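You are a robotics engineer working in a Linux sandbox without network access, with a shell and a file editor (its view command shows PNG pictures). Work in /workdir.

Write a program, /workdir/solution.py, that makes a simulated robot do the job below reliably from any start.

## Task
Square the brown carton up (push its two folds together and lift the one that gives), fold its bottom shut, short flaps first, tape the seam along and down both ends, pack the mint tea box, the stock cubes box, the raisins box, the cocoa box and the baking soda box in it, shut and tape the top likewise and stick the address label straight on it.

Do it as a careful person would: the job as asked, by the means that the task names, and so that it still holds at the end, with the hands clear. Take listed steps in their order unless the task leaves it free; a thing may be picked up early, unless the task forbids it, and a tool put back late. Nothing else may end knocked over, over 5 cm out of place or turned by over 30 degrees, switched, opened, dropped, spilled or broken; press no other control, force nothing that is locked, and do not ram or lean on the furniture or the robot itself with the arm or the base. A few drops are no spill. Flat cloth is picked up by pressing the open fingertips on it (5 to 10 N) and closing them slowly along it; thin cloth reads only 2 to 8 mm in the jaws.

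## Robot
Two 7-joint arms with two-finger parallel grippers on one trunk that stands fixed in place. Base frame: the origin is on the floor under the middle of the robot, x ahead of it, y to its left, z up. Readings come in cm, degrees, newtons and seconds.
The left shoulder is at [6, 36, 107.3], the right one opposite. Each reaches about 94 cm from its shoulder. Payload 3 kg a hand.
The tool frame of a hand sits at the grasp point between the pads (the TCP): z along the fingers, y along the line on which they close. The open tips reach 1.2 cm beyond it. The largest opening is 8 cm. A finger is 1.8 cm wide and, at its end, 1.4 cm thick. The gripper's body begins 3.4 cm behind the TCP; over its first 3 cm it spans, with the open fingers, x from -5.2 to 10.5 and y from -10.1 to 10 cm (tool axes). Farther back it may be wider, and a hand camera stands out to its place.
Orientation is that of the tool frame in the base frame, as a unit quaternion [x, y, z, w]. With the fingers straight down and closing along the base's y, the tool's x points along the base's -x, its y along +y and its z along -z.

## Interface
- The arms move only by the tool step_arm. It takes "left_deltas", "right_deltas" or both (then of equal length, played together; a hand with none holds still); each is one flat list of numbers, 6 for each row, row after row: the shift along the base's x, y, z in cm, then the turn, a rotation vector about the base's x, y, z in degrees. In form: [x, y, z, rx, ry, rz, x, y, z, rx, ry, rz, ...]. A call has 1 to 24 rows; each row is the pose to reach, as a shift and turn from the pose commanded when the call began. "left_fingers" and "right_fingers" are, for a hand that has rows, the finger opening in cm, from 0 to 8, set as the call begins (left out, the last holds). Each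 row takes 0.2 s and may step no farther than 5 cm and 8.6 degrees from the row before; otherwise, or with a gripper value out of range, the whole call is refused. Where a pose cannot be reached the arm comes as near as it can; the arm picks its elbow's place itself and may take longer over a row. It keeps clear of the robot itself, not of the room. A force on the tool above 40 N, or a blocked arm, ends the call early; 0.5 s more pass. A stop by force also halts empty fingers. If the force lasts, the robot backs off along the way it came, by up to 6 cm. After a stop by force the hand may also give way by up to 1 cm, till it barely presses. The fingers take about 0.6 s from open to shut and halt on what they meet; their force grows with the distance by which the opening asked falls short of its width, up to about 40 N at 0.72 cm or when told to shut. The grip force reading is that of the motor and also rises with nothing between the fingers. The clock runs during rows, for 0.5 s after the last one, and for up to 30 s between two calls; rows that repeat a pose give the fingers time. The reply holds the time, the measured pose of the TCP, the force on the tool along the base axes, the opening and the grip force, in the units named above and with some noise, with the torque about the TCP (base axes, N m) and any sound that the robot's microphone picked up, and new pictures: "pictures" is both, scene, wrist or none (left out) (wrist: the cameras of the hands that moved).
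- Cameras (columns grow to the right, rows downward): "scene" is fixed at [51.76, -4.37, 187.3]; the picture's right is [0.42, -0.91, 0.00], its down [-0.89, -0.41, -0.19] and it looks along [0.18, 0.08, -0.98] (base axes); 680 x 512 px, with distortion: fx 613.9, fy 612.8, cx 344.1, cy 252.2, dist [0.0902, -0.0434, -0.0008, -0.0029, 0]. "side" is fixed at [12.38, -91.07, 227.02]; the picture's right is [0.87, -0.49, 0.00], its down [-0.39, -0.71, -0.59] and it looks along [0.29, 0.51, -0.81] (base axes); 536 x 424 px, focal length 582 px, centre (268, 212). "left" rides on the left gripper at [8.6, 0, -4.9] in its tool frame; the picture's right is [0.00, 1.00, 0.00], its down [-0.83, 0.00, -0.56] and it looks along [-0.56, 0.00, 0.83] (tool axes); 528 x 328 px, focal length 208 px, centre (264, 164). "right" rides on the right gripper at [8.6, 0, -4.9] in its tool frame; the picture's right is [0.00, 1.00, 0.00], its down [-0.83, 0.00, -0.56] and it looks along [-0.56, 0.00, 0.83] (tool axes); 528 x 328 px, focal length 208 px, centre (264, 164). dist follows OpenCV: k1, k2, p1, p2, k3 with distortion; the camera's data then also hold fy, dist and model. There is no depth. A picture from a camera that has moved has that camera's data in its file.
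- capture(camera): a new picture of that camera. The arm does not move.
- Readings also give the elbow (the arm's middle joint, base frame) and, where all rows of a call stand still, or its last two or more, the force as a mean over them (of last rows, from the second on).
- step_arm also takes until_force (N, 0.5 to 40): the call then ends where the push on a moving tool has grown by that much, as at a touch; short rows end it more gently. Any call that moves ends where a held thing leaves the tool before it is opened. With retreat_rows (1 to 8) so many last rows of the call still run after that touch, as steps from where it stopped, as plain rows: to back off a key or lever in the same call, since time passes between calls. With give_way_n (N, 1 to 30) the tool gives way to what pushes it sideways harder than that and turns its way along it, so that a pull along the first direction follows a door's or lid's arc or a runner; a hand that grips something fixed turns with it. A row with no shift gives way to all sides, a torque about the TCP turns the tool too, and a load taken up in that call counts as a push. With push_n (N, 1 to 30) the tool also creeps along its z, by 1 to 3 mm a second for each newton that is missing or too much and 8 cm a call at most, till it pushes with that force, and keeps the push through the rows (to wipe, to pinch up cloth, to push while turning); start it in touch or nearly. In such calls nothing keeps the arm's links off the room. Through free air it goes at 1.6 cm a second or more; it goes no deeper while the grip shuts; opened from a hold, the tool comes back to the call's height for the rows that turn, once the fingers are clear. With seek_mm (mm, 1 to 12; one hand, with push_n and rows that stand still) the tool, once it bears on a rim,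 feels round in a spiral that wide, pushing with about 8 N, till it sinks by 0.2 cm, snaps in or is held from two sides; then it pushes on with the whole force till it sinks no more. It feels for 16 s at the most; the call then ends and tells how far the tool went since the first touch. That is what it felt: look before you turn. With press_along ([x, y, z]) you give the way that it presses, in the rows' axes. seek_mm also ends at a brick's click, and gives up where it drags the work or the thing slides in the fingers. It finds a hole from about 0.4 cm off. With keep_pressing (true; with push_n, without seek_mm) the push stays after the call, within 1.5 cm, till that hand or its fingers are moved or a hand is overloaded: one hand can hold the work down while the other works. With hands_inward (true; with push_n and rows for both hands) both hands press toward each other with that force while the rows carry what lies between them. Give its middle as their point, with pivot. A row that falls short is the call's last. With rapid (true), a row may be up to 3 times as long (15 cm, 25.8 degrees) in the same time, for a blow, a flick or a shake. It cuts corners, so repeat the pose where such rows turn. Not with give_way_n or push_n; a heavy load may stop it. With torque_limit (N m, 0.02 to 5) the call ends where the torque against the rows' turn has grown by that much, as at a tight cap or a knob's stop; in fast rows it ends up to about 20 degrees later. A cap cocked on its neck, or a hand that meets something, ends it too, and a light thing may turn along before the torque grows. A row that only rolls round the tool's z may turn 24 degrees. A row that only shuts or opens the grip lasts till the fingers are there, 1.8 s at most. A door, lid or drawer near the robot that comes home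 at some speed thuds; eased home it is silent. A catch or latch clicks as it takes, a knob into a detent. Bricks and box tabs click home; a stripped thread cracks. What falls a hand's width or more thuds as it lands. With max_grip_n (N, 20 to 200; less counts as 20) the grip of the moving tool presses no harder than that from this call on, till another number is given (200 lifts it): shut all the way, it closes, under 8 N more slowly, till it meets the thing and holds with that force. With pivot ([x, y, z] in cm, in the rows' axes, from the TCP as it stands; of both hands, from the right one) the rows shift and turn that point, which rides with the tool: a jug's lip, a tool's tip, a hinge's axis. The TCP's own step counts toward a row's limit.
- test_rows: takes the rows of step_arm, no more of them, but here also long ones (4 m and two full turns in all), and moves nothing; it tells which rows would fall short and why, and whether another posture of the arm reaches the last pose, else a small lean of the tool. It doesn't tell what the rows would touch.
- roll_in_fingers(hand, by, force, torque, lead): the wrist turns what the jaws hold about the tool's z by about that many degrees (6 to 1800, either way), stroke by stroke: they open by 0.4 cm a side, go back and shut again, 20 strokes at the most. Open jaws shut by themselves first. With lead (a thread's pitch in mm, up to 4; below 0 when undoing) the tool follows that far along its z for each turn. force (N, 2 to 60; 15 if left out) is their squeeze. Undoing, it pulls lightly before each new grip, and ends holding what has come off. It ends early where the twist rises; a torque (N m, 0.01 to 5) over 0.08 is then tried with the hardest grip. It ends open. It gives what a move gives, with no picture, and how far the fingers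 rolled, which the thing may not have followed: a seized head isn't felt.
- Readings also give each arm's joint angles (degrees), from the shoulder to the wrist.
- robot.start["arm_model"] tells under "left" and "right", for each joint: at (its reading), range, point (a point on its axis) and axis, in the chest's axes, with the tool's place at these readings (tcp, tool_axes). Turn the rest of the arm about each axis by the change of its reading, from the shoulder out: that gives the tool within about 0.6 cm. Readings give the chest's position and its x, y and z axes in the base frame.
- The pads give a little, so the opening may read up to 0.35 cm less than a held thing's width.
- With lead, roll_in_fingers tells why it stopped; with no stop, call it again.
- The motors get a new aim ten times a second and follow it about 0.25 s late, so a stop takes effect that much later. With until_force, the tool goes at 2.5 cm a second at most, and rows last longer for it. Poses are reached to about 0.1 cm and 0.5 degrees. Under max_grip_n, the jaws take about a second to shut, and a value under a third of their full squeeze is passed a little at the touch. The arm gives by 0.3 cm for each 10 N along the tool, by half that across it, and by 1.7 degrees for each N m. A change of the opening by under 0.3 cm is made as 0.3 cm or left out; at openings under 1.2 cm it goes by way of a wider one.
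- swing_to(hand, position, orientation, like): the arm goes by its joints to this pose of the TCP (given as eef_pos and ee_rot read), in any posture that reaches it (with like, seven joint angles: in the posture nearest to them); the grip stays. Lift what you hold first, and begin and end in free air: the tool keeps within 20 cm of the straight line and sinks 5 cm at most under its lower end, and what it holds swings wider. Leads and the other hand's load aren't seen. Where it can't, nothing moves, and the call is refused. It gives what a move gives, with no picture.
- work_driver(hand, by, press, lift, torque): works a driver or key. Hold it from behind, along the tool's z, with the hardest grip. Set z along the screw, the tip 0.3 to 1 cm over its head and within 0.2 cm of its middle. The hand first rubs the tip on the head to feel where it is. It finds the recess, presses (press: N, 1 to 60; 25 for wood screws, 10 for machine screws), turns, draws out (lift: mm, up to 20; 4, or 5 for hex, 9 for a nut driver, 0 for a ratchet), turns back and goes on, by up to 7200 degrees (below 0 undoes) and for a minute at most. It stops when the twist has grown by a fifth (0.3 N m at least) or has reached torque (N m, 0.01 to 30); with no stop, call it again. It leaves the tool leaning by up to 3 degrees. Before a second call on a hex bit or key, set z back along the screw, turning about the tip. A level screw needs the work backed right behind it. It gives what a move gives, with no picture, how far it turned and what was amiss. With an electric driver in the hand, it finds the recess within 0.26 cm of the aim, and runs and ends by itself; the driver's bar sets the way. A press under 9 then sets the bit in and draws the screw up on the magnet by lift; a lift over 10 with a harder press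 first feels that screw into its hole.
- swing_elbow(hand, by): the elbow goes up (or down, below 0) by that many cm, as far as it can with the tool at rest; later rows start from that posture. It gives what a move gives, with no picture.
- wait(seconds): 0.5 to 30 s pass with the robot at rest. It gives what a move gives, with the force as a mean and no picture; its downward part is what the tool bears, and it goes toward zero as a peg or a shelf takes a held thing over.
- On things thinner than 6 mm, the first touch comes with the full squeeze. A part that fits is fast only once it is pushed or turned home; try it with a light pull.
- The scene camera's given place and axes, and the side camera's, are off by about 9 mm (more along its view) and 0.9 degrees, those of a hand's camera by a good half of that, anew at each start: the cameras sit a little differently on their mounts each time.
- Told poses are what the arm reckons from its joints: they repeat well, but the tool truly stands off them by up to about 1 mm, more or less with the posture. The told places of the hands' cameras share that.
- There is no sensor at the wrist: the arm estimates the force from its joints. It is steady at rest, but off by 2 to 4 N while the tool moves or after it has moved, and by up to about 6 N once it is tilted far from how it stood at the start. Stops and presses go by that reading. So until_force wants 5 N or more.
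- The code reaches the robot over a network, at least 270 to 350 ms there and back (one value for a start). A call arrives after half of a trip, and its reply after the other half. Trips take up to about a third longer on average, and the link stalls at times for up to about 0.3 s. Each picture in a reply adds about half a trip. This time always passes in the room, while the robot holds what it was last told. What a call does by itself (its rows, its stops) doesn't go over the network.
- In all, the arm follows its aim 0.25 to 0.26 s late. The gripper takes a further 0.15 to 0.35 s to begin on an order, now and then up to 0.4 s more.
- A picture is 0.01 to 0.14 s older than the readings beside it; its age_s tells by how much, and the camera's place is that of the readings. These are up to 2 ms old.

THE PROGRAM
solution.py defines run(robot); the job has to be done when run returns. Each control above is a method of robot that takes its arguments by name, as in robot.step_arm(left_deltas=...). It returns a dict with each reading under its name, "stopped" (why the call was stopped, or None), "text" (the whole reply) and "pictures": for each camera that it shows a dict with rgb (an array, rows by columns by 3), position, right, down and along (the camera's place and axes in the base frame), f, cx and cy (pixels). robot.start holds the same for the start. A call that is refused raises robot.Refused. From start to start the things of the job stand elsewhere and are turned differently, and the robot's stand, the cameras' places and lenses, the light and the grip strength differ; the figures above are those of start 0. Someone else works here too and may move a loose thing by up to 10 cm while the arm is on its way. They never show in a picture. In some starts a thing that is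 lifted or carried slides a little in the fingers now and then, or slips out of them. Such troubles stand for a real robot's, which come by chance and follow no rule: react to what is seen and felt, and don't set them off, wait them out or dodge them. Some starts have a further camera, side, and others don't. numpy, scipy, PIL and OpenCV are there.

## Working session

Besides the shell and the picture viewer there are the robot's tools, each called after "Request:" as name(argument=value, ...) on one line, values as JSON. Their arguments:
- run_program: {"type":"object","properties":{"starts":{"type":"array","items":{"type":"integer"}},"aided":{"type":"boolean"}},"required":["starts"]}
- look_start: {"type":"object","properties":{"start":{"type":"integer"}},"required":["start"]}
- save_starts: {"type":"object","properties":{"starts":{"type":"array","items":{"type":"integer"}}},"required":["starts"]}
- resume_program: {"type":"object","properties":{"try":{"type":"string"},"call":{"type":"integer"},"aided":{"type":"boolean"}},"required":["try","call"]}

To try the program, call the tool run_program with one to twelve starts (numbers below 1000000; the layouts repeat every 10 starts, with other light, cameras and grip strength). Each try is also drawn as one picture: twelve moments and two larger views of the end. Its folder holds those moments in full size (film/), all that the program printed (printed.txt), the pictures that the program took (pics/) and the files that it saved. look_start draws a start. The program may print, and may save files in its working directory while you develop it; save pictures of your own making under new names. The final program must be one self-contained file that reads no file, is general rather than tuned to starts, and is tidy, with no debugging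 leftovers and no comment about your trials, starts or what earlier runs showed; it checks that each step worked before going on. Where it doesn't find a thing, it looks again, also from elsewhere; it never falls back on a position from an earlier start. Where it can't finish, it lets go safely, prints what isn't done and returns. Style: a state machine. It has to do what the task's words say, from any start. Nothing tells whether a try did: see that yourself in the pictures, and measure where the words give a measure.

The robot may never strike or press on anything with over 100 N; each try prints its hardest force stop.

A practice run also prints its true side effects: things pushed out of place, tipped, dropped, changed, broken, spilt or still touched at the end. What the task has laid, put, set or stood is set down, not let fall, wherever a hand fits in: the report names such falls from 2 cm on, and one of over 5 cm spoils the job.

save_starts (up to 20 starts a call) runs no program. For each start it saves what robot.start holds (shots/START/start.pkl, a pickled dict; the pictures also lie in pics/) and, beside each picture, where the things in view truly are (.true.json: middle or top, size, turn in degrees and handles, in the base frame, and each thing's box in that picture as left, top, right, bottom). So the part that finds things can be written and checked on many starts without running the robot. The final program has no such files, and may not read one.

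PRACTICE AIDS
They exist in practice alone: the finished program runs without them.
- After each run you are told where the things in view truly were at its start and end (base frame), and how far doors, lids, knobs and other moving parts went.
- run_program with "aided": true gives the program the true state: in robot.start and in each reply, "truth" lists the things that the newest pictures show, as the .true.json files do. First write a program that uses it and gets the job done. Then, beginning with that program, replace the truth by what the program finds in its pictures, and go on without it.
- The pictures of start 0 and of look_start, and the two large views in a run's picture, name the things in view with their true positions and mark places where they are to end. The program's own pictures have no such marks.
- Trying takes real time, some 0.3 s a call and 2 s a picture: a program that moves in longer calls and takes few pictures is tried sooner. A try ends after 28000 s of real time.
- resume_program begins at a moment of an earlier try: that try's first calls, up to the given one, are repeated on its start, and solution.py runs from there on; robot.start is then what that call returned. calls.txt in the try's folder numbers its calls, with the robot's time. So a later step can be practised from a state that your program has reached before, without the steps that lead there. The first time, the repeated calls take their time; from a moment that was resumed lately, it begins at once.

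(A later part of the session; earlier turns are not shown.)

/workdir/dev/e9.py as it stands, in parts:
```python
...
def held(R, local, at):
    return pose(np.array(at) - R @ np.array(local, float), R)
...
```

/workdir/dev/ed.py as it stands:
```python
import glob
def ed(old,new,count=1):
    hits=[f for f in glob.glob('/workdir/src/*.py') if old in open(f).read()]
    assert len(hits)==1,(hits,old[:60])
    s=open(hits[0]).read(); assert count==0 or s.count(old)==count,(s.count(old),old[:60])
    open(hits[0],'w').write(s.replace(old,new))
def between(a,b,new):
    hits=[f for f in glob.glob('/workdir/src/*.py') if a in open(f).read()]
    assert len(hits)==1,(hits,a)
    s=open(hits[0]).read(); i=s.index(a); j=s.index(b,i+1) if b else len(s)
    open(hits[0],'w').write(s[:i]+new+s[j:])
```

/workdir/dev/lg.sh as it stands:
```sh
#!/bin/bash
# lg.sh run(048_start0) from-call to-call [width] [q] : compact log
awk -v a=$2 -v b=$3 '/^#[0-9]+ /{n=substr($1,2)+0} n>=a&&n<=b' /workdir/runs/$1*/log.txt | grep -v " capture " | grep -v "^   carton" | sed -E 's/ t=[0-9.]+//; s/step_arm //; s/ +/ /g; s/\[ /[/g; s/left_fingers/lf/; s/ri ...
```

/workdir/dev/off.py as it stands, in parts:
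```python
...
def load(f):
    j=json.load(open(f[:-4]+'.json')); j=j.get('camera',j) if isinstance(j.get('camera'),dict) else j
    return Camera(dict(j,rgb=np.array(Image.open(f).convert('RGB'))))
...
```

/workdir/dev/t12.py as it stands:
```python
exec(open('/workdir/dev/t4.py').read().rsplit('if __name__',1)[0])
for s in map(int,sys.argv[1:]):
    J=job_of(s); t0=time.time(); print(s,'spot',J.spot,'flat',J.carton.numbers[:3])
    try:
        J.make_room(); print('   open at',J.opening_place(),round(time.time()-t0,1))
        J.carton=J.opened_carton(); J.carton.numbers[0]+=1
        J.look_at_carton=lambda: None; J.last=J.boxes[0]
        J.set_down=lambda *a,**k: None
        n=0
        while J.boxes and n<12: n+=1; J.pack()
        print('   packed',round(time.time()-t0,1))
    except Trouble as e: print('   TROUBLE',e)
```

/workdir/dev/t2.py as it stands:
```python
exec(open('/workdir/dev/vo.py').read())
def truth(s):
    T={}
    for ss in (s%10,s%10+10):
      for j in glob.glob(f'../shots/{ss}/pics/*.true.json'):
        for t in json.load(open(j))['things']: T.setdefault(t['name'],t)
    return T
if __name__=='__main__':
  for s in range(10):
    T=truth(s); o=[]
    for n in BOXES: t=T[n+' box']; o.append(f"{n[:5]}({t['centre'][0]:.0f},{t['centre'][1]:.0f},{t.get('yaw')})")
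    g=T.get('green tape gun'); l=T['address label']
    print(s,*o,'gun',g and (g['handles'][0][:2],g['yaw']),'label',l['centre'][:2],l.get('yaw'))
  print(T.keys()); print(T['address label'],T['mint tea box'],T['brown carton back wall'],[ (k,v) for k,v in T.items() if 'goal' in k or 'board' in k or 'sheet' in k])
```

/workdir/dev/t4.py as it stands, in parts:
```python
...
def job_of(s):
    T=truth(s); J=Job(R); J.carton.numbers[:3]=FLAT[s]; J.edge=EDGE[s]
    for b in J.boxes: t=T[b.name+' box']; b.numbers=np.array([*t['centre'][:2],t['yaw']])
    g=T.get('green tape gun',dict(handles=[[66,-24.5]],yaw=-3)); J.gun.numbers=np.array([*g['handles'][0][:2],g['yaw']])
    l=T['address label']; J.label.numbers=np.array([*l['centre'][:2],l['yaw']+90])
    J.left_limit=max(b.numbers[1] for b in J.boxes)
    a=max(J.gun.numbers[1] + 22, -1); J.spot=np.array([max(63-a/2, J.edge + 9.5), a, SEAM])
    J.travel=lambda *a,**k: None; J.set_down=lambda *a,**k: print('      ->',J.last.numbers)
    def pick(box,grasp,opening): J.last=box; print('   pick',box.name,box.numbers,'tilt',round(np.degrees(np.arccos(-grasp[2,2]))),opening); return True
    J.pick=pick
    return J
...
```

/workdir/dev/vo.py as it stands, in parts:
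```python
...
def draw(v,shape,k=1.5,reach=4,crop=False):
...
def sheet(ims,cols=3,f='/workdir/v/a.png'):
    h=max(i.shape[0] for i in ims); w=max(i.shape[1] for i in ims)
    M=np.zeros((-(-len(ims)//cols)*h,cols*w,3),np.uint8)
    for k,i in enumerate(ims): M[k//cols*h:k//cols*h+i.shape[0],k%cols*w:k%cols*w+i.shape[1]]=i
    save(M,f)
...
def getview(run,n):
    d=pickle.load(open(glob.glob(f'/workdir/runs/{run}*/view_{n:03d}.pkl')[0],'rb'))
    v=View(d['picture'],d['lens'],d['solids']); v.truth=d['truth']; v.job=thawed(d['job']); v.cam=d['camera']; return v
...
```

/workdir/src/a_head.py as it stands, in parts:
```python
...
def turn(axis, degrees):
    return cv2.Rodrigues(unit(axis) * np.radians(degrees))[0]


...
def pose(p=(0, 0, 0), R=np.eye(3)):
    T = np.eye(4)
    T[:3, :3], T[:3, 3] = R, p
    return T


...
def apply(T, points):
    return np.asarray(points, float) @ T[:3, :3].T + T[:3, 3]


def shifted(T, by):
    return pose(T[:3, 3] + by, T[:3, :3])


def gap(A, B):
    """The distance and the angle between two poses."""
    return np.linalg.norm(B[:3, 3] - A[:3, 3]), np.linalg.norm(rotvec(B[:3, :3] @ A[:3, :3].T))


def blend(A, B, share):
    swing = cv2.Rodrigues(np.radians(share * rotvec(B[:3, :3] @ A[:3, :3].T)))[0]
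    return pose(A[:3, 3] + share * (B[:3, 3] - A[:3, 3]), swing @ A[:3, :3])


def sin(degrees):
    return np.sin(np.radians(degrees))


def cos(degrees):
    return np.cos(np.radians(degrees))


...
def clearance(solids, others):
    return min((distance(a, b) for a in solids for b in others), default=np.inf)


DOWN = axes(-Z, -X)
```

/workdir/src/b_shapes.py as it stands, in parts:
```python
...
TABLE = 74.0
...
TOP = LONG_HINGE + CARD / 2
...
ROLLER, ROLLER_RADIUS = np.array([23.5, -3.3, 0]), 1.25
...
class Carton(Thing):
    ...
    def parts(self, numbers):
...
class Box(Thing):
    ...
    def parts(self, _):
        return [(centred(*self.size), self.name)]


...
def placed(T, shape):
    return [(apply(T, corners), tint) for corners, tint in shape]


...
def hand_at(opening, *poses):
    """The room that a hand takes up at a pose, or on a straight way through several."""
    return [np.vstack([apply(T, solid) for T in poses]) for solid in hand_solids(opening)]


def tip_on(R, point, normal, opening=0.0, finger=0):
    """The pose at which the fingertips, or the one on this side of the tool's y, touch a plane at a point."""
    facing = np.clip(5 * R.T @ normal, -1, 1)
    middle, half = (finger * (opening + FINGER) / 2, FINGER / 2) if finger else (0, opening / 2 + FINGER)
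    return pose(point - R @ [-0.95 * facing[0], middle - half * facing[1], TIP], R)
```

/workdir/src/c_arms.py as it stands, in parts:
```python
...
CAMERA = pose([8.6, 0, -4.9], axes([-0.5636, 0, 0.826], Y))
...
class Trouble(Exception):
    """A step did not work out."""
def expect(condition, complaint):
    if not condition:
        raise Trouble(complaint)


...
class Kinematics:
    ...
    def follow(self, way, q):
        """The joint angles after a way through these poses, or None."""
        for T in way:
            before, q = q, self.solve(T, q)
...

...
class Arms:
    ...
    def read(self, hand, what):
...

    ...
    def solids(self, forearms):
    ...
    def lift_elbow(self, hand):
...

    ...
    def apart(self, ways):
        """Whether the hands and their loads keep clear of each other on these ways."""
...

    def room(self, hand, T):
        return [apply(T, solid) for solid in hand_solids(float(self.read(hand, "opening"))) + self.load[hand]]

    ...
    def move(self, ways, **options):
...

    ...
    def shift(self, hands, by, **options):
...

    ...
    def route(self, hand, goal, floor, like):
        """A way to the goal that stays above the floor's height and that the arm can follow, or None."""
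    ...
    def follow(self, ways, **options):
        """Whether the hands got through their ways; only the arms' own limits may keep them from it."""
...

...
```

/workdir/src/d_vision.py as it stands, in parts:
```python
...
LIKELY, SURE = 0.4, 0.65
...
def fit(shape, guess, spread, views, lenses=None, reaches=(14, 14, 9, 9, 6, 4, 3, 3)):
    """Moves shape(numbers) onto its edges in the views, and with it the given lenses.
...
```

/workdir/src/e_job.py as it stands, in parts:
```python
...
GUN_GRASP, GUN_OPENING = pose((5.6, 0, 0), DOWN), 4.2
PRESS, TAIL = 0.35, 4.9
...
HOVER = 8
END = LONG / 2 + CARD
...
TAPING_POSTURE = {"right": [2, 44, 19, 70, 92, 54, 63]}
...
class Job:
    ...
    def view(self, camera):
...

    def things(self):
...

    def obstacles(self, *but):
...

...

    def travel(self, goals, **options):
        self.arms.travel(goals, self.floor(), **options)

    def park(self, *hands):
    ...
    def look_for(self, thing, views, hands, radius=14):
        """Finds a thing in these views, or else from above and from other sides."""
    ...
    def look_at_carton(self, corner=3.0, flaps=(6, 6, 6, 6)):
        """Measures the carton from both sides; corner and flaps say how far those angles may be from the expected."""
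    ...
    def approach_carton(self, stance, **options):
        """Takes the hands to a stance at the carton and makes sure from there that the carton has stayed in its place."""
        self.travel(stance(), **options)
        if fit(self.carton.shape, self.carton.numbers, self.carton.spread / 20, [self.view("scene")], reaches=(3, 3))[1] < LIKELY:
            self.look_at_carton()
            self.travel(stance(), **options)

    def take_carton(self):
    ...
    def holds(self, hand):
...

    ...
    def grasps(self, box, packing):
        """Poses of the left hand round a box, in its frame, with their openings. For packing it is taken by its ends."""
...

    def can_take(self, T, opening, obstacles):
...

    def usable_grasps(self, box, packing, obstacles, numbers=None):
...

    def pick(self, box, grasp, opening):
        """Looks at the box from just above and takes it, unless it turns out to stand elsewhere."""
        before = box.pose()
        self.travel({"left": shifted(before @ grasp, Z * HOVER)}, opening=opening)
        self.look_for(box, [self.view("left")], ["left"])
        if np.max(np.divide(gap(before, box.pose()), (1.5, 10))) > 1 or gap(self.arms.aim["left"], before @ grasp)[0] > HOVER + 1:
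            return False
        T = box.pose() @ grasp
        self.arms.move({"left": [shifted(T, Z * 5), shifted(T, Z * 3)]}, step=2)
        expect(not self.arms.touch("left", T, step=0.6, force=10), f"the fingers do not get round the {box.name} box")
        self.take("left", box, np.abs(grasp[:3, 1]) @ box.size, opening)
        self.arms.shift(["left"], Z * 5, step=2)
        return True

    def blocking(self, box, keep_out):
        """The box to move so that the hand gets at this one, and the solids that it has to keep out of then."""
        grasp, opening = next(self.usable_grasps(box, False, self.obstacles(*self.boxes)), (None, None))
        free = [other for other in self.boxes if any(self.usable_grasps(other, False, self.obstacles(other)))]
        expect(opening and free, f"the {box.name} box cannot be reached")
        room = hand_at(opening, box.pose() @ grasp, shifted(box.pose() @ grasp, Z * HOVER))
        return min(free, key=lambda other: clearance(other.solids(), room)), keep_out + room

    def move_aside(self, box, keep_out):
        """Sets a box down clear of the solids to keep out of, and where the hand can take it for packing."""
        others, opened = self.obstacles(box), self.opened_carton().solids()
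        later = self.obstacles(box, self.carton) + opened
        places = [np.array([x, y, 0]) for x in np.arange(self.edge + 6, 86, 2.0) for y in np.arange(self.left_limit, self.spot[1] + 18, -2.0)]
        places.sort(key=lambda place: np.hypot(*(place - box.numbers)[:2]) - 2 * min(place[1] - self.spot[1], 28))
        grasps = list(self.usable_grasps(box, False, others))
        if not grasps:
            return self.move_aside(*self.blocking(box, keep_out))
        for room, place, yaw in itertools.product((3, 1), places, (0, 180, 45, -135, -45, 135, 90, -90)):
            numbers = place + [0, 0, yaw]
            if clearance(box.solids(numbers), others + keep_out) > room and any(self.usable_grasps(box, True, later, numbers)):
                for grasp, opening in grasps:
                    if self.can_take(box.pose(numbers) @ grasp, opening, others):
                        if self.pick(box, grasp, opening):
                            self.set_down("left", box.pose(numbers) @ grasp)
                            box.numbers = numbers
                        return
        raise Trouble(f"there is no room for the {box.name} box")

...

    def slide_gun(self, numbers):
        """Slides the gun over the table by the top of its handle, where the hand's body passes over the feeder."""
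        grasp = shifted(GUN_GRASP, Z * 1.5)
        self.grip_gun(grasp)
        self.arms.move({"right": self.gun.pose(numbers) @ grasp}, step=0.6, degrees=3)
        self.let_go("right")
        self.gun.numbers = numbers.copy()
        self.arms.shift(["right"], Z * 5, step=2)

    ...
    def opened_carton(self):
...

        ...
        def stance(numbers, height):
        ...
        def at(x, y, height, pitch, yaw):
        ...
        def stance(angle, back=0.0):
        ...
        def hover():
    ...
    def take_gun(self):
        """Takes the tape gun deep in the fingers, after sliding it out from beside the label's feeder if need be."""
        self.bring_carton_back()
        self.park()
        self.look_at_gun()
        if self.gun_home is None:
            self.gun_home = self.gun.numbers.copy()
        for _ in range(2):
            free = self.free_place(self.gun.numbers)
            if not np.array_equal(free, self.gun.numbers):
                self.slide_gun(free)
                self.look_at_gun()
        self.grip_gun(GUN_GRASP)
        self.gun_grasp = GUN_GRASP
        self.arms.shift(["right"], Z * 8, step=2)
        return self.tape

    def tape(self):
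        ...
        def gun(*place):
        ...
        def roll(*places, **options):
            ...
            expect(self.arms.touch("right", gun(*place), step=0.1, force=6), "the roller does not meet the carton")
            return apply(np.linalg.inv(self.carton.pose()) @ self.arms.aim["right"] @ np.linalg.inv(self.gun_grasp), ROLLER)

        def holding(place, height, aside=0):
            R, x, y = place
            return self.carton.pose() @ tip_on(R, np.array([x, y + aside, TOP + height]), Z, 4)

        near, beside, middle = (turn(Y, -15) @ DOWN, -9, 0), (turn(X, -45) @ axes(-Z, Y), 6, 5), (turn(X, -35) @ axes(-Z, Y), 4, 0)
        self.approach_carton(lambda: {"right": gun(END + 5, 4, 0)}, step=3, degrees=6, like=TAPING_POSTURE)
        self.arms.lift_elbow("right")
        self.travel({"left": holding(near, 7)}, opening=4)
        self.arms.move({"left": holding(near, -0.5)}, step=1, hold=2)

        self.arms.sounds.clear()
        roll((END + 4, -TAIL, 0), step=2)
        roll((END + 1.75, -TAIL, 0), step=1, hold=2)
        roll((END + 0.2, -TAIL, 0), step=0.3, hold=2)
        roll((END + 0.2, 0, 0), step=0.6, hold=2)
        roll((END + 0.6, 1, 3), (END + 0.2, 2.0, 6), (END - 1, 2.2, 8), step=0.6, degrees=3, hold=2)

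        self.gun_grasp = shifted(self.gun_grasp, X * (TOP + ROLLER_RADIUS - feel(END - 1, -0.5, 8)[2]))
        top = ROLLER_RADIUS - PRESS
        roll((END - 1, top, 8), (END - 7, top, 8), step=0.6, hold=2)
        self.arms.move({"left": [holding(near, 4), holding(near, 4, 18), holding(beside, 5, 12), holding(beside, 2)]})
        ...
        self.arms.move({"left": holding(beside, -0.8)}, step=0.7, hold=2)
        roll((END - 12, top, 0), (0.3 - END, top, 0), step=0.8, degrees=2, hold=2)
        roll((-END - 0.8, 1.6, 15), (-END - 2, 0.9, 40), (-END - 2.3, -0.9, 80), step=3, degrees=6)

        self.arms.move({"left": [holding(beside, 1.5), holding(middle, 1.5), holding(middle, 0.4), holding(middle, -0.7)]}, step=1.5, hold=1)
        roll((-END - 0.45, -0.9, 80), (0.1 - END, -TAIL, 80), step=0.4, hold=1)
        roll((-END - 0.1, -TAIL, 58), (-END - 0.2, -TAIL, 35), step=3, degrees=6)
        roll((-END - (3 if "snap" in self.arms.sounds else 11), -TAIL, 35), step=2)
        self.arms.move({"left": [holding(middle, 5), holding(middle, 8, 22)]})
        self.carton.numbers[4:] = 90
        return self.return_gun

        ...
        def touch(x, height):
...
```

```bash
cd /workdir/dev; python3 - <<'E'
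exec(open('/workdir/dev/t4.py').read().rsplit('if __name__',1)[0])
J=job_of(9); J.carton=J.opened_carton(); J.carton.numbers[0]+=1
for b in J.boxes:
    print(b.name,b.numbers)
    for g,o in b and J.grasps(b,False):
        T=b.pose()@g
        if J.can_take(T,o,[]):
            room=hand_at(o,T,shifted(T,Z*8))
            print('   ',round(np.degrees(np.arccos(-g[2,2]))),T[:3,2].round(1),o,[t.name for t in J.things() if t is not b and clearance(room,t.solids())<0.5])
    if b.name=='raisins': break
E
```

```text
mint tea [88.3 26.6  0. ]
    15 [ 0.3  0.  -1. ] 7.5 ['baking soda']
    28 [ 0.5  0.  -0.9] 7.5 ['baking soda']
    40 [ 0.6  0.  -0.8] 7.5 ['cocoa', 'baking soda']
    50 [ 0.8  0.  -0.6] 7.5 ['cocoa', 'baking soda']
    15 [ 0.3 -0.  -1. ] 7.5 ['baking soda']
stock cubes [ 63.3  37.8 -98. ]
    0 [ 0.  0. -1.] 6.8 []
    0 [ 0.  0. -1.] 8 []
    0 [ 0.  0. -1.] 6.8 []
    0 [ 0.  0. -1.] 8 []
    15 [-0.  -0.3 -1. ] 6.8 []
    15 [ 0.3 -0.  -1. ] 8 []
    15 [ 0.   0.3 -1. ] 6.8 []
    15 [-0.3  0.  -1. ] 8 []
    28 [-0.1 -0.5 -0.9] 6.8 []
    28 [ 0.1  0.5 -0.9] 6.8 []
    28 [-0.5  0.1 -0.9] 8 []
    40 [-0.1 -0.6 -0.8] 6.8 []
    40 [ 0.1  0.6 -0.8] 6.8 []
    40 [-0.6  0.1 -0.8] 8 []
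    50 [-0.1 -0.8 -0.6] 6.8 []
    50 [ 0.1  0.8 -0.6] 6.8 ['carton']
    50 [-0.8  0.1 -0.6] 8 []
    15 [ 0.   0.3 -1. ] 6.8 []
    15 [-0.3  0.  -1. ] 8 []
    15 [-0.  -0.3 -1. ] 6.8 []
    15 [ 0.3 -0.  -1. ] 8 []
raisins [ 73.5  26.  -38. ]
    0 [ 0.  0. -1.] 6.6 []
    0 [ 0.  0. -1.] 8 []
    0 [ 0.  0. -1.] 6.6 []
    0 [ 0.  0. -1.] 8 []
    15 [ 0.2  0.2 -1. ] 8 []
    15 [-0.2  0.2 -1. ] 6.6 []
    15 [-0.2 -0.2 -1. ] 8 []
    28 [ 0.3  0.4 -0.9] 8 []
    28 [-0.4  0.3 -0.9] 6.6 []
    28 [-0.3 -0.4 -0.9] 8 []
    40 [ 0.5 -0.4 -0.8] 6.6 []
    40 [ 0.4  0.5 -0.8] 8 ['carton']
    40 [-0.4 -0.5 -0.8] 8 ['mint tea']
    50 [ 0.6 -0.5 -0.6] 6.6 []
    50 [ 0.5  0.6 -0.6] 8 ['carton']
    50 [-0.5 -0.6 -0.6] 8 ['mint tea']
    15 [-0.2  0.2 -1. ] 6.6 []
    15 [-0.2 -0.2 -1. ] 8 []
    15 [ 0.2 -0.2 -1. ] 6.6 []
    15 [ 0.2  0.2 -1. ] 8 []
```

```bash
cd /workdir/dev; python3 - <<'E'
from ed import *
between('''    def blocking(self, box, keep_out):''','''    def move_aside(self, box, keep_out):''','''    def drag(self, box):
        """Drags a box that the fingers do not get round, by its top, to the nearest place where they do."""
        others, top = self.obstacles(box), apply(box.pose(), Z * box.size[2] / 2)
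        for far, way in itertools.product((4, 7, 10, 14), range(0, 360, 30)):
            by = far * np.array([cos(way), sin(way), 0])
            numbers = box.numbers + by
            swept = np.vstack(box.solids(box.numbers + by / 4) + box.solids(numbers))
            if self.on_table(numbers) and clearance([swept], others) > 0.5 and any(self.usable_grasps(box, False, others, numbers)):
                for lean, side in itertools.product((0, 15, 28, 40, 50), (0, -30, 30, -60, 60, 90)):
                    T = tip_on(turn(Z, side) @ turn(Y, -lean) @ DOWN, top, Z)
                    if self.can_take(T, 0, others) and self.can_take(shifted(T, by), 0, others):
                        if self.hover(box, np.linalg.inv(box.pose()) @ T, 0):
                            self.arms.touch("left", shifted(T, -Z), step=0.4, force=6)
                            self.arms.move({"left": [shifted(self.arms.aim["left"], share * by - Z * 0.25) for share in (0, 1)]}, step=0.8)
                            self.arms.shift(["left"], Z * 5, step=2)
                            box.numbers = numbers
                        return
        raise Trouble(f"the {box.name} box cannot be reached")

    def on_table(self, place):
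        return self.edge + 5 < place[0] < 94 and place[1] < self.left_limit + 1

''')
ed('''            return self.move_aside(*self.blocking(box, keep_out))
''','''            return self.drag(box)
''')
between('''    def pick(self, box, grasp, opening):''','''        T = box.pose() @ grasp
        self.arms.move({"left": [shifted(T, Z * 5)''','''    def hover(self, box, grasp, opening):
        """Takes the left hand over a box and looks at it from there; returns whether it stands where it was thought to."""
        before = box.pose()
        self.travel({"left": shifted(before @ grasp, Z * HOVER)}, opening=opening)
        self.look_for(box, [self.view("left")], ["left"])
        return np.max(np.divide(gap(before, box.pose()), (1.5, 10))) < 1 and gap(self.arms.aim["left"], before @ grasp)[0] < HOVER + 1

    def pick(self, box, grasp, opening):
        """Takes a box, unless it turns out to stand elsewhere."""
        if not self.hover(box, grasp, opening):
            return False
''')
E
sed -i 's/^    J.pick=pick/    J.pick=pick; J.hover=lambda b,g,o: print("   drag",b.name,round(np.degrees(np.arccos(-g[2,2])))) or True; J.arms.touch=J.arms.move=J.arms.shift=lambda *a,**k: None/' t4.py
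timeout -s INT 60 python3 -u t12.py 9 7 0 2>&1 | grep -v "^       " | head -42 | cut -c1-160
```

```text
9 spot [ 63.5  -1.  -12. ] flat [71. -2.  0.]
   open at [67.5  0.   0. ] 0.4
   drag mint tea 28
   pick mint tea [91.76 28.6   0.  ] tilt 28 7.5
   pick mint tea [ 73.5  35.8 180. ] tilt 26 8
   pick stock cubes [ 63.3  37.8 -98. ] tilt 26 8
   pick raisins [ 73.5  26.  -38. ] tilt 26 8
   pick cocoa [ 83.9  36.7 -64. ] tilt 26 8
   pick baking soda [ 89.7  19.  -88. ] tilt 26 8
   packed 2.3
7 spot [ 65.75  -1.   -12.  ] flat [69.9  3.6 12. ]
   open at [67.75  4.    0.  ] 0.5
   pick mint tea [63.6 31.1 95. ] tilt 26 8
   drag stock cubes 40
   pick stock cubes [88.8 29.  89. ] tilt 26 8
   pick raisins [77.1 30.  73. ] tilt 0 6.6
   pick raisins [76.25 29.8   0.  ] tilt 26 8
   pick cocoa [ 74.3  39.8 -95. ] tilt 26 8
   pick baking soda [  92.9   38.8 -155. ] tilt 28 6.6
   pick baking soda [ 84.25  39.8  180.  ] tilt 26 8
   packed 2.6
0 spot [ 65.75  -1.   -12.  ] flat [ 70.85   1.9  -13.  ]
   pick mint tea [ 76.3  29.6 160. ] tilt 0 8
      -> [ 76.3  29.6 160. ]
   open at [69.75  4.    0.  ] 2.3
   pick mint tea [76.25 30.8   0.  ] tilt 26 8
   pick stock cubes [ 65.1  37.7 131. ] tilt 26 8
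   drag raisins 40
   pick raisins [ 89.8  38.  -46. ] tilt 28 8
   pick raisins [78.25 28.8   0.  ] tilt 26 8
   pick cocoa [76.9 38.8 24. ] tilt 26 8
   pick baking soda [88.9 29.  17. ] tilt 15 6.6
   pick baking soda [84.25 28.8   0.  ] tilt 26 8
   packed 4.4
```

```bash
cd /workdir/dev; python3 - <<'E'
from ed import *
ed('''    def travel(self, goals, **options):
        self.arms.travel(goals, self.floor(), **options)
''','''    def travel(self, goals, like=None, **options):
        """Takes hands to their goals over everything, but a load as low as the things on its way allow."""
        for hand in self.held if list(self.held) == list(goals) else ():
            others = self.obstacles(self.held[hand].thing)
            for floor in np.arange(TABLE + 2.5, self.floor(), 3):
                way = self.arms.route(hand, goals[hand], floor, (like or {}).get(hand))
                if way and self.arms.clears(hand, way[:-1], others) and self.arms.apart({hand: way}):
                    if self.arms.follow({hand: way}, **options):
                        return
                    break
        self.arms.travel(goals, self.floor(), like=like, **options)
''')
ed('''    def room(self, hand, T):''','''    def clears(self, hand, way, obstacles):
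        """Whether the hand and its load keep clear of the obstacles from the first pose of this way to the last."""
        return all(clearance(self.room(hand, blend(A, B, share)), obstacles) > 1.2
                   for A, B in zip(way, way[1:]) for share in (0, 1 / 3, 2 / 3, 1))

    def room(self, hand, T):''')
ed('''        self.gun_grasp = GUN_GRASP
        self.arms.shift(["right"], Z * 8, step=2)
''','''        self.gun_grasp = GUN_GRASP
        self.arms.shift(["right"], Z * 2.5, step=1)
''')
between('''        self.approach_carton(lambda: {"right": gun(END + 5, 4, 0)}''','''        roll((END + 1.75, -TAIL, 0), step=1, hold=2)''','''        low, sideways = TABLE + 3 + ROLLER_RADIUS - self.carton.height - TOP, self.carton.pose()[:3, 1]
        self.travel({"right": shifted(gun(END + 4, low, 0), -18 * sideways)}, step=3, degrees=6, like=TAPING_POSTURE)
        self.arms.lift_elbow("right")
        expect(self.carton_in_place(), "the carton has been moved")
        roll((END + 4, low, 0), step=3)
        self.travel({"left": holding(near, 7)}, opening=4)
        self.arms.move({"left": holding(near, -0.5)}, step=1, hold=2)
        expect(self.follow_gun(), "the gun has slid in the fingers")

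        self.arms.sounds.clear()
        roll((END + 4, -TAIL, 0), step=2)
''')
ed('''        if fit(self.carton.shape, self.carton.numbers, self.carton.spread / 20, [self.view("scene")], reaches=(3, 3))[1] < LIKELY:
            self.look_at_carton()
            self.travel(stance(), **options)
''','''        if not self.carton_in_place():
            self.look_at_carton()
            self.travel(stance(), **options)

    def carton_in_place(self):
        return fit(self.carton.shape, self.carton.numbers, self.carton.spread / 20, [self.view("scene")], reaches=(3, 3))[1] > LIKELY
''')
ed('''        self.arms.move({"left": [holding(middle, 5), holding(middle, 8, 22)]})
        self.carton.numbers[4:] = 90
''','''        self.arms.move({"left": [holding(middle, 5), holding(middle, 8, 22)],
                        "right": [self.arms.aim["right"], shifted(self.arms.aim["right"], -20 * sideways)]}, step=3.5)
        self.carton.numbers[4:] = 90
''')
ed('''    def slide_gun(self, numbers):''','''    def follow_gun(self):
        """Measures how the gun lies in the fingers now; returns whether it can be worked like that."""
        def grasp(slid):
            return pose((-slid[0], 0, slid[1])) @ GUN_GRASP @ pose(R=turn(Y, slid[2]))

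        def shape(slid):
            return placed(self.arms.at("right") @ np.linalg.inv(grasp(slid)), self.gun.parts())

        view, slid, support = self.view("right"), np.zeros(3), 0
        for guess in itertools.product((0, 3, 6, 10), (0,), (0, 15, 35, 60)):
            if support < SURE:
                slid, support = max((slid, support), fit(shape, guess, [2, 0.5, 8], [view]), key=lambda fitted: fitted[1])
        expect(self.holds("right") and support > LIKELY, "the gun has left the fingers")
        self.gun_grasp = grasp(slid)
        self.arms.load["right"] = [apply(np.linalg.inv(self.gun.pose() @ self.gun_grasp), solid) for solid in self.gun.solids()]
        return np.all(np.abs(slid) < (2, 1, 6))

    def slide_gun(self, numbers):''')
E
./build.py resume=052_start16:89 stop=turn_over,check_tape
```

```text
/workdir/runs/052_start16/state_089_take_gun.pkl
```

Request:
resume_program(try="runs/052_start16", call=89, aided=true)

```text
start 16: the program ran to its end; ended at 392 s after 78 calls; force stops 0; side effects: none; picture: runs/062_start16/film.png
truly, at the start (base frame, cm): brown carton middle [64.7, 11.6, 74.2], turned -82.0 degrees; mint tea box middle [60.7, 31.1, 76.0], turned 122.0 degrees; brown carton inside top [60.3, 11.0, 81.8], turned -82.0 degrees; stock cubes box middle [58.1, 41.6, 75.3], turned -165.0 degrees; raisins box middle [73.4, 32.3, 75.6], turned 95.0 degrees; cocoa box middle [70.2, 41.3, 76.0], turned -153.0 degrees; baking soda box middle [86.9, 29.4, 75.5], turned 37.0 degrees; address label middle [63.2, -39.3, 81.5], turned -84.0 degrees; brown carton back wall middle [66.9, -3.2, 75.1], turned to 178.0 degrees (shut 90.0, open 0.0); brown carton back top flap middle [75.6, -1.9, 75.1], turned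 to 0.0 degrees (shut 90.0, open 0.0); brown carton back bottom flap middle [58.1, -4.5, 75.1], turned to 0.0 degrees (shut 90.0, open 0.0); green tape gun middle [69.1, -23.8, 76.9], turned -1.0 degrees; brown carton front top flap middle [73.5, 12.9, 74.2], turned to 0.0 degrees (shut 90.0, open 0.0); brown carton left wall middle [64.2, 15.1, 74.8], turned to 2.0 degrees (shut 90.0, open 0.0); brown carton front bottom flap middle [55.9, 10.4, 74.2], turned to 0.0 degrees (shut 90.0, open 0.0); brown carton left top flap middle [72.6, 16.3, 74.8], turned to 0.0 degrees (shut 90.0, open 0.0)
truly, at the end (base frame, cm): brown carton middle [66.3, 7.4, 86.6], turned 170.0 degrees; mint tea box middle [80.9, 41.2, 76.0], turned 89.0 degrees; brown carton inside top [65.0, -0.2, 91.1], turned 170.0 degrees; stock cubes box middle [58.1, 41.6, 75.3], turned -165.0 degrees; raisins box middle [73.4, 32.3, 75.6], turned 95.0 degrees; cocoa box middle [70.2, 41.3, 76.0], turned -153.0 degrees; baking soda box middle [86.9, 29.4, 75.5], turned 37.0 degrees; address label middle [63.2, -39.3, 81.5], turned -84.0 degrees; green tape gun middle [69.3, -23.8, 76.9], turned -1.0 degrees; label feeder middle [65.8, -39.1, 77.7], turned -84.0 degrees; brown carton back wall middle [63.1, -7.6, 86.6], turned to 92.6 degrees (shut 90.0, open 0.0); brown carton back top flap middle [63.1, -7.6, 77.8], turned to 0.7 degrees (shut 90.0, open 0.0); brown carton front bottom flap middle [65.7, 3.6, 91.7], turned to 90.3 degrees (shut 90.0, open 0.0); brown carton back bottom flap middle [63.7, -3.9, 91.7], turned to 90.4 degrees (shut 90.0, open 0.0); brown carton left bottom flap middle [72.0, -1.2, 91.0], turned to 94.5 degrees (shut 90.0, open 0.0); brown carton left wall middle [75.7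, -2.0, 86.6], turned to 87.4 degrees (shut 90.0, open 0.0)
truly, parts that move: brown carton back wall turns from 90 (shut) to 0 (open) degrees: 178 at the start, 45 to 178 on the way, 92.6 at the end; brown carton back top flap turns from 90 (shut) to 0 (open) degrees: 0 at the start, -0.1 to 1.3 on the way, 0.7 at the end; brown carton back bottom flap turns from 90 (shut) to 0 (open) degrees: 0 at the start, -2.3 to 90.4 on the way, 90.4 at the end; brown carton front top flap turns from 90 (shut) to 0 (open) degrees: 0 at the start, 0 to 1.1 on the way, 0.8 at the end; brown carton left wall turns from 90 (shut) to 0 (open) degrees: 2 at the start, 2 to 135 on the way, 87.4 at the end; brown carton front bottom flap turns from 90 (shut) to 0 (open) degrees: 0 at the start, -1.5 to 90.4 on the way, 90.3 at the end; brown carton left top flap turns from 90 (shut) to 0 (open) degrees: 0 at the start, 0 to 0 on the way, 0 at the end; brown carton right bottom flap turns from 90 (shut) to 0 (open) degrees: -0 at the start, -0 to 152.5 on the way, 91.9 at the end
tape: the gun has slid in the fingers
halted
```

```bash
cd /workdir/dev; ./lg.sh 062_start16 102 142 200 | head -60
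```

```text
#102 until_force=10 |r p=[64.4 -21.4 77.0] F=[0.0 1.2 -0.9] 
#103 rf=0.0 |r p=[64.4 -21.4 77.0] F=[0.4 1.3 0.3] 
#104 |r p=[64.4 -21.3 79.4] F=[-1.9 1.4 -4.5] 
== tape
#105 |r p=[78.3 -22.5 96.2] F=[-3.3 2.6 -0.1] 
#106 |r p=[78.4 -22.6 96.3] F=[-2.2 1.8 1.1] 
#107 swing_elbow hand=right by=25 |r p=[78.4 -22.5 96.3] F=[-1.3 2.4 -0.6] right hand OOR: row 1
 fit carton 1 views [64.3 -0.8 -13.2 88.1 52.1 96.0 52.1 93.7] -> [64.3 -0.8 -13.2 88.1 52.1 96.0 52.1 93.7] 1.00
#109 |r p=[82.5 -5.2 96.3] F=[-1.4 1.0 3.6] 
#110 lf=4.0 |l p=[56.1 1.1 100.3] F=[0.0 -0.8 -0.3] 
#111 |l p=[56.2 1.1 93.2] F=[1.6 -0.6 8.4] 
 fit ? 1 views [0 0 0] -> [0.0 -0.1 -3.9] 0.26
 fit ? 1 views [0 0 15] -> [0.0 0.0 15.] 0.00
 fit ? 1 views [0 0 35] -> [0.0 0.0 35.] 0.00
 fit ? 1 views [0 0 60] -> [0.0 0.0 60.] 0.00
 fit ? 1 views [3 0 0] -> [3.4 -0.7 1.6] 0.57
 fit ? 1 views [3 0 15] -> [3.4 -0.7 2.1] 0.58
 fit ? 1 views [3 0 35] -> [3.0 0.0 35.] 0.00
 fit ? 1 views [3 0 60] -> [3.0 0.0 60.] 0.00
 fit ? 1 views [6 0 0] -> [6.0 0.0 0.] 0.00
 fit ? 1 views [6 0 15] -> [6.0 0.0 15.] 0.00
 fit ? 1 views [6 0 35] -> [6.0 0.0 35.] 0.00
 fit ? 1 views [6 0 60] -> [6.0 0.0 60.] 0.00
 fit ? 1 views [10 0 0] -> [10.0 0.0 0.] 0.00
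 fit ? 1 views [10 0 15] -> [10.0 0.0 15.] 0.00
 fit ? 1 views [10 0 35] -> [10.0 0.0 35.] 0.00
 fit ? 1 views [10 0 60] -> [10.0 0.0 60.] 0.00
!! the gun has slid in the fingers
#113 |r p=[68.1 -18.0 92.3] F=[-2.1 2.4 -4.7] 
#114 |r p=[64.4 -21.4 79.7] F=[-1.2 0.7 0.3] 
#115 until_force=7 |r p=[64.4 -21.4 76.1] F=[-1.8 0.2 -0.3] stopped in row 21 TOUCH
#116 rf=4.2 |r p=[64.4 -21.4 76.1] F=[-2.1 0.3 -0.2] 
#117 |r p=[64.3 -21.4 81.0] F=[-1.2 1.9 -1.0] 
#118 |l p=[36.0 34.0 105.7] F=[-0.5 -0.6 0.1] |r p=[35.9 -34.0 106.0] F=[-1.8 0.6 -0.6] 
#119 |l p=[59.2 15.7 107.8] F=[-0.6 -1.2 -0.4] |r p=[52.5 -13.3 108.0] F=[-2.4 3.0 -2.4] 
 fit carton 3 views [64.3 -0.8 -13.2 88.1 52.1 96.0 52.1 93.7] -> [64.3 -0.4 -12.1 87.3 54.1 101.0 54.9 93.6] 0.87
== take_gun
#123 |l p=[36.0 34.0 105.8] F=[1.9 0.4 0.3] |r p=[36.0 -34.0 106.] F=[-0.3 3.3 0.3] 
#124 rf=4.2 |r p=[64.4 -21.4 89.0] F=[-0.6 0.8 0.9] 
 fit tape gun 1 views [58.8 -21.4 -0.5] -> [62.1 -21.5 0.2] 0.74
#126 rf=4.2 |r p=[67.6 -21.5 88.9] F=[-1.1 2.6 0.7] 
 fit tape gun 1 views [62.1 -21.5 0.2] -> [62.3 -21.5 0.4] 0.74
#128 |r p=[67.8 -21.5 80.4] F=[-1.8 1.1 -1.5] 
#129 until_force=10 |r p=[67.8 -21.5 76.9] F=[-1.9 1.0 -0.9] 
#130 rf=0.0 |r p=[67.8 -21.5 76.9] F=[-1.1 0.6 -0.6] 
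#131 |r p=[67.8 -21.5 79.5] F=[-2.6 1.7 -5.5] 
== tape
#132 |r p=[78.7 -22.0 96.1] F=[-0.6 2.8 -6.0] 
#133 |r p=[78.7 -22.0 96.1] F=[-0.4 3.1 -5.9] 
#134 swing_elbow hand=right by=25 |r p=[78.8 -21.9 96.2] F=[-1.3 3.4 -5.9] right hand OOR: row 1
 fit carton 1 views [64.3 -0.4 -12.1 87.3 54.1 101.0 54.9 93.6] -> [64.3 -0.4 -12.1 87.4 54.1 101.0 55.0 93.6] 0.98
#136 |r p=[82.5 -4.4 96.1] F=[-0.9 1.9 -5.5] 
#137 lf=4.0 |l p=[56.0 1.4 100.1] F=[0.4 0.1 0.1] 
#138 |l p=[56.1 1.2 93.2] F=[-0.4 -0.9 12.0] 
 fit ? 1 views [0 0 0] -> [0.5 0.3 0.2] 0.61
 fit ? 1 views [0 0 15] -> [0.5 0.3 0.4] 0.61
 fit ? 1 views [0 0 35] -> [0.5 0.3 0.6] 0.61
 fit ? 1 views [0 0 60] -> [0.0 0.0 60.] 0.00
 fit ? 1 views [3 0 0] -> [3.0 0.3 0.9] 0.31
 fit ? 1 views [3 0 15] -> [3.0 -0.2 5.5] 0.32
```

```bash
cd /workdir/dev; ./lg.sh 062_start16 140 170 200 | grep -v "fit ?" | head -60; cat > t11.py <<'E'
exec(open('/workdir/dev/vo.py').read())
ims=[]
for n,slid in ((112,[3.4,-.7,1.6]),(139,[.5,.3,.2])):
    v=getview('062_start16',n); T=v.told@np.linalg.inv(CAMERA)
    g=pose((-slid[0], 0, slid[1])) @ GUN_GRASP @ pose(R=turn(Y, slid[2]))
    ims.append(draw(v,placed(T@np.linalg.inv(g),v.job.gun.parts()),k=1.3))
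sheet(ims,2)
E
python3 t11.py
```

```text
#140 |r p=[82.4 -4.6 105.3] F=[-1.5 3.0 -7.2] 
#141 |r p=[80.2 -4.2 105.3] F=[-0.9 3.0 -6.0] 
#142 |r p=[78.8 -3.9 105.4] F=[3.1 0.4 -5.3] heard: rip
#143 |r p=[78.7 -3.9 110.3] F=[1.2 2.3 -4.6] heard: rip
#144 |r p=[75.0 -3.0 112.7] F=[-1.4 1.7 -4.6] 
#145 until_force=6 |r p=[75.0 -3.1 111.2] F=[-2.4 1.8 -1.6] heard: rip ; stopped in row 19 TOUCH
#146 |r p=[69.3 -1.8 111.2] F=[-1.1 2.0 4.4] heard: rip, rip
#147 |l p=[71.4 3.5 95.3] F=[-1.1 -0.7 1.5] 
#148 |l p=[71.3 3.3 95.3] F=[-0.8 -1.0 1.2] 
#149 swing_elbow hand=left by=25 |l p=[71.3 3.4 95.3] F=[-0.7 -1.2 1.3] left hand OOR: row 1
#150 |l p=[71.3 3.4 93.3] F=[-3.7 0.0 14.7] 
#151 |r p=[56.4 0.9 110.6] F=[-3.3 4.2 -2.1] heard: rip, rip, rip
#152 |r p=[34.2 5.6 97.3] F=[-1.8 1.2 -5.8] 
#153 |l p=[68.2 -1.4 93.3] F=[-2.5 -1.5 11.4] 
#154 |r p=[36.2 5.2 93.2] F=[-8.6 4.8 -5.5] heard: rip, rip
#155 |r p=[45.5 3.2 103.4] F=[-3.4 5.3 -7.0] heard: snap
#156 |r p=[42.8 3.9 103.4] F=[-2.4 2.7 -6.0] 
#157 |l p=[72.8 20.1 101.5] F=[-0.6 -1.2 1.2] |r p=[38.6 -15.7 103.4] F=[-0.7 3.1 -5.4] 
== return_gun
#158 |r p=[64.4 -21.4 80.2] F=[-2.7 2.2 -4.2] 
#159 until_force=7 |r p=[64.4 -21.5 77.0] F=[-1.5 0.1 -3.0] stopped in row 19 TOUCH
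#160 rf=4.2 |r p=[64.4 -21.5 77.0] F=[-0.6 1.1 -0.3] 
#161 |r p=[64.4 -21.5 81.9] F=[-2.8 2.0 -0.7] 
#162 |r p=[64.3 -21.4 81.9] F=[-3.1 2.5 -0.3] 
#163 until_force=10 |r p=[64.3 -21.4 78.4] F=[-2.2 2.3 0.9] 
#164 rf=0.0 |r p=[64.3 -21.4 78.4] F=[-1.8 2.2 0.5] 
#165 |r p=[65.3 -25.5 78.4] F=[-1.2 3.0 -1.3] 
#166 rf=4.2 |r p=[65.3 -25.5 78.4] F=[-1.5 2.9 -1.4] 
#167 |r p=[65.2 -25.5 83.3] F=[-1.9 2.0 -1.2] 
```

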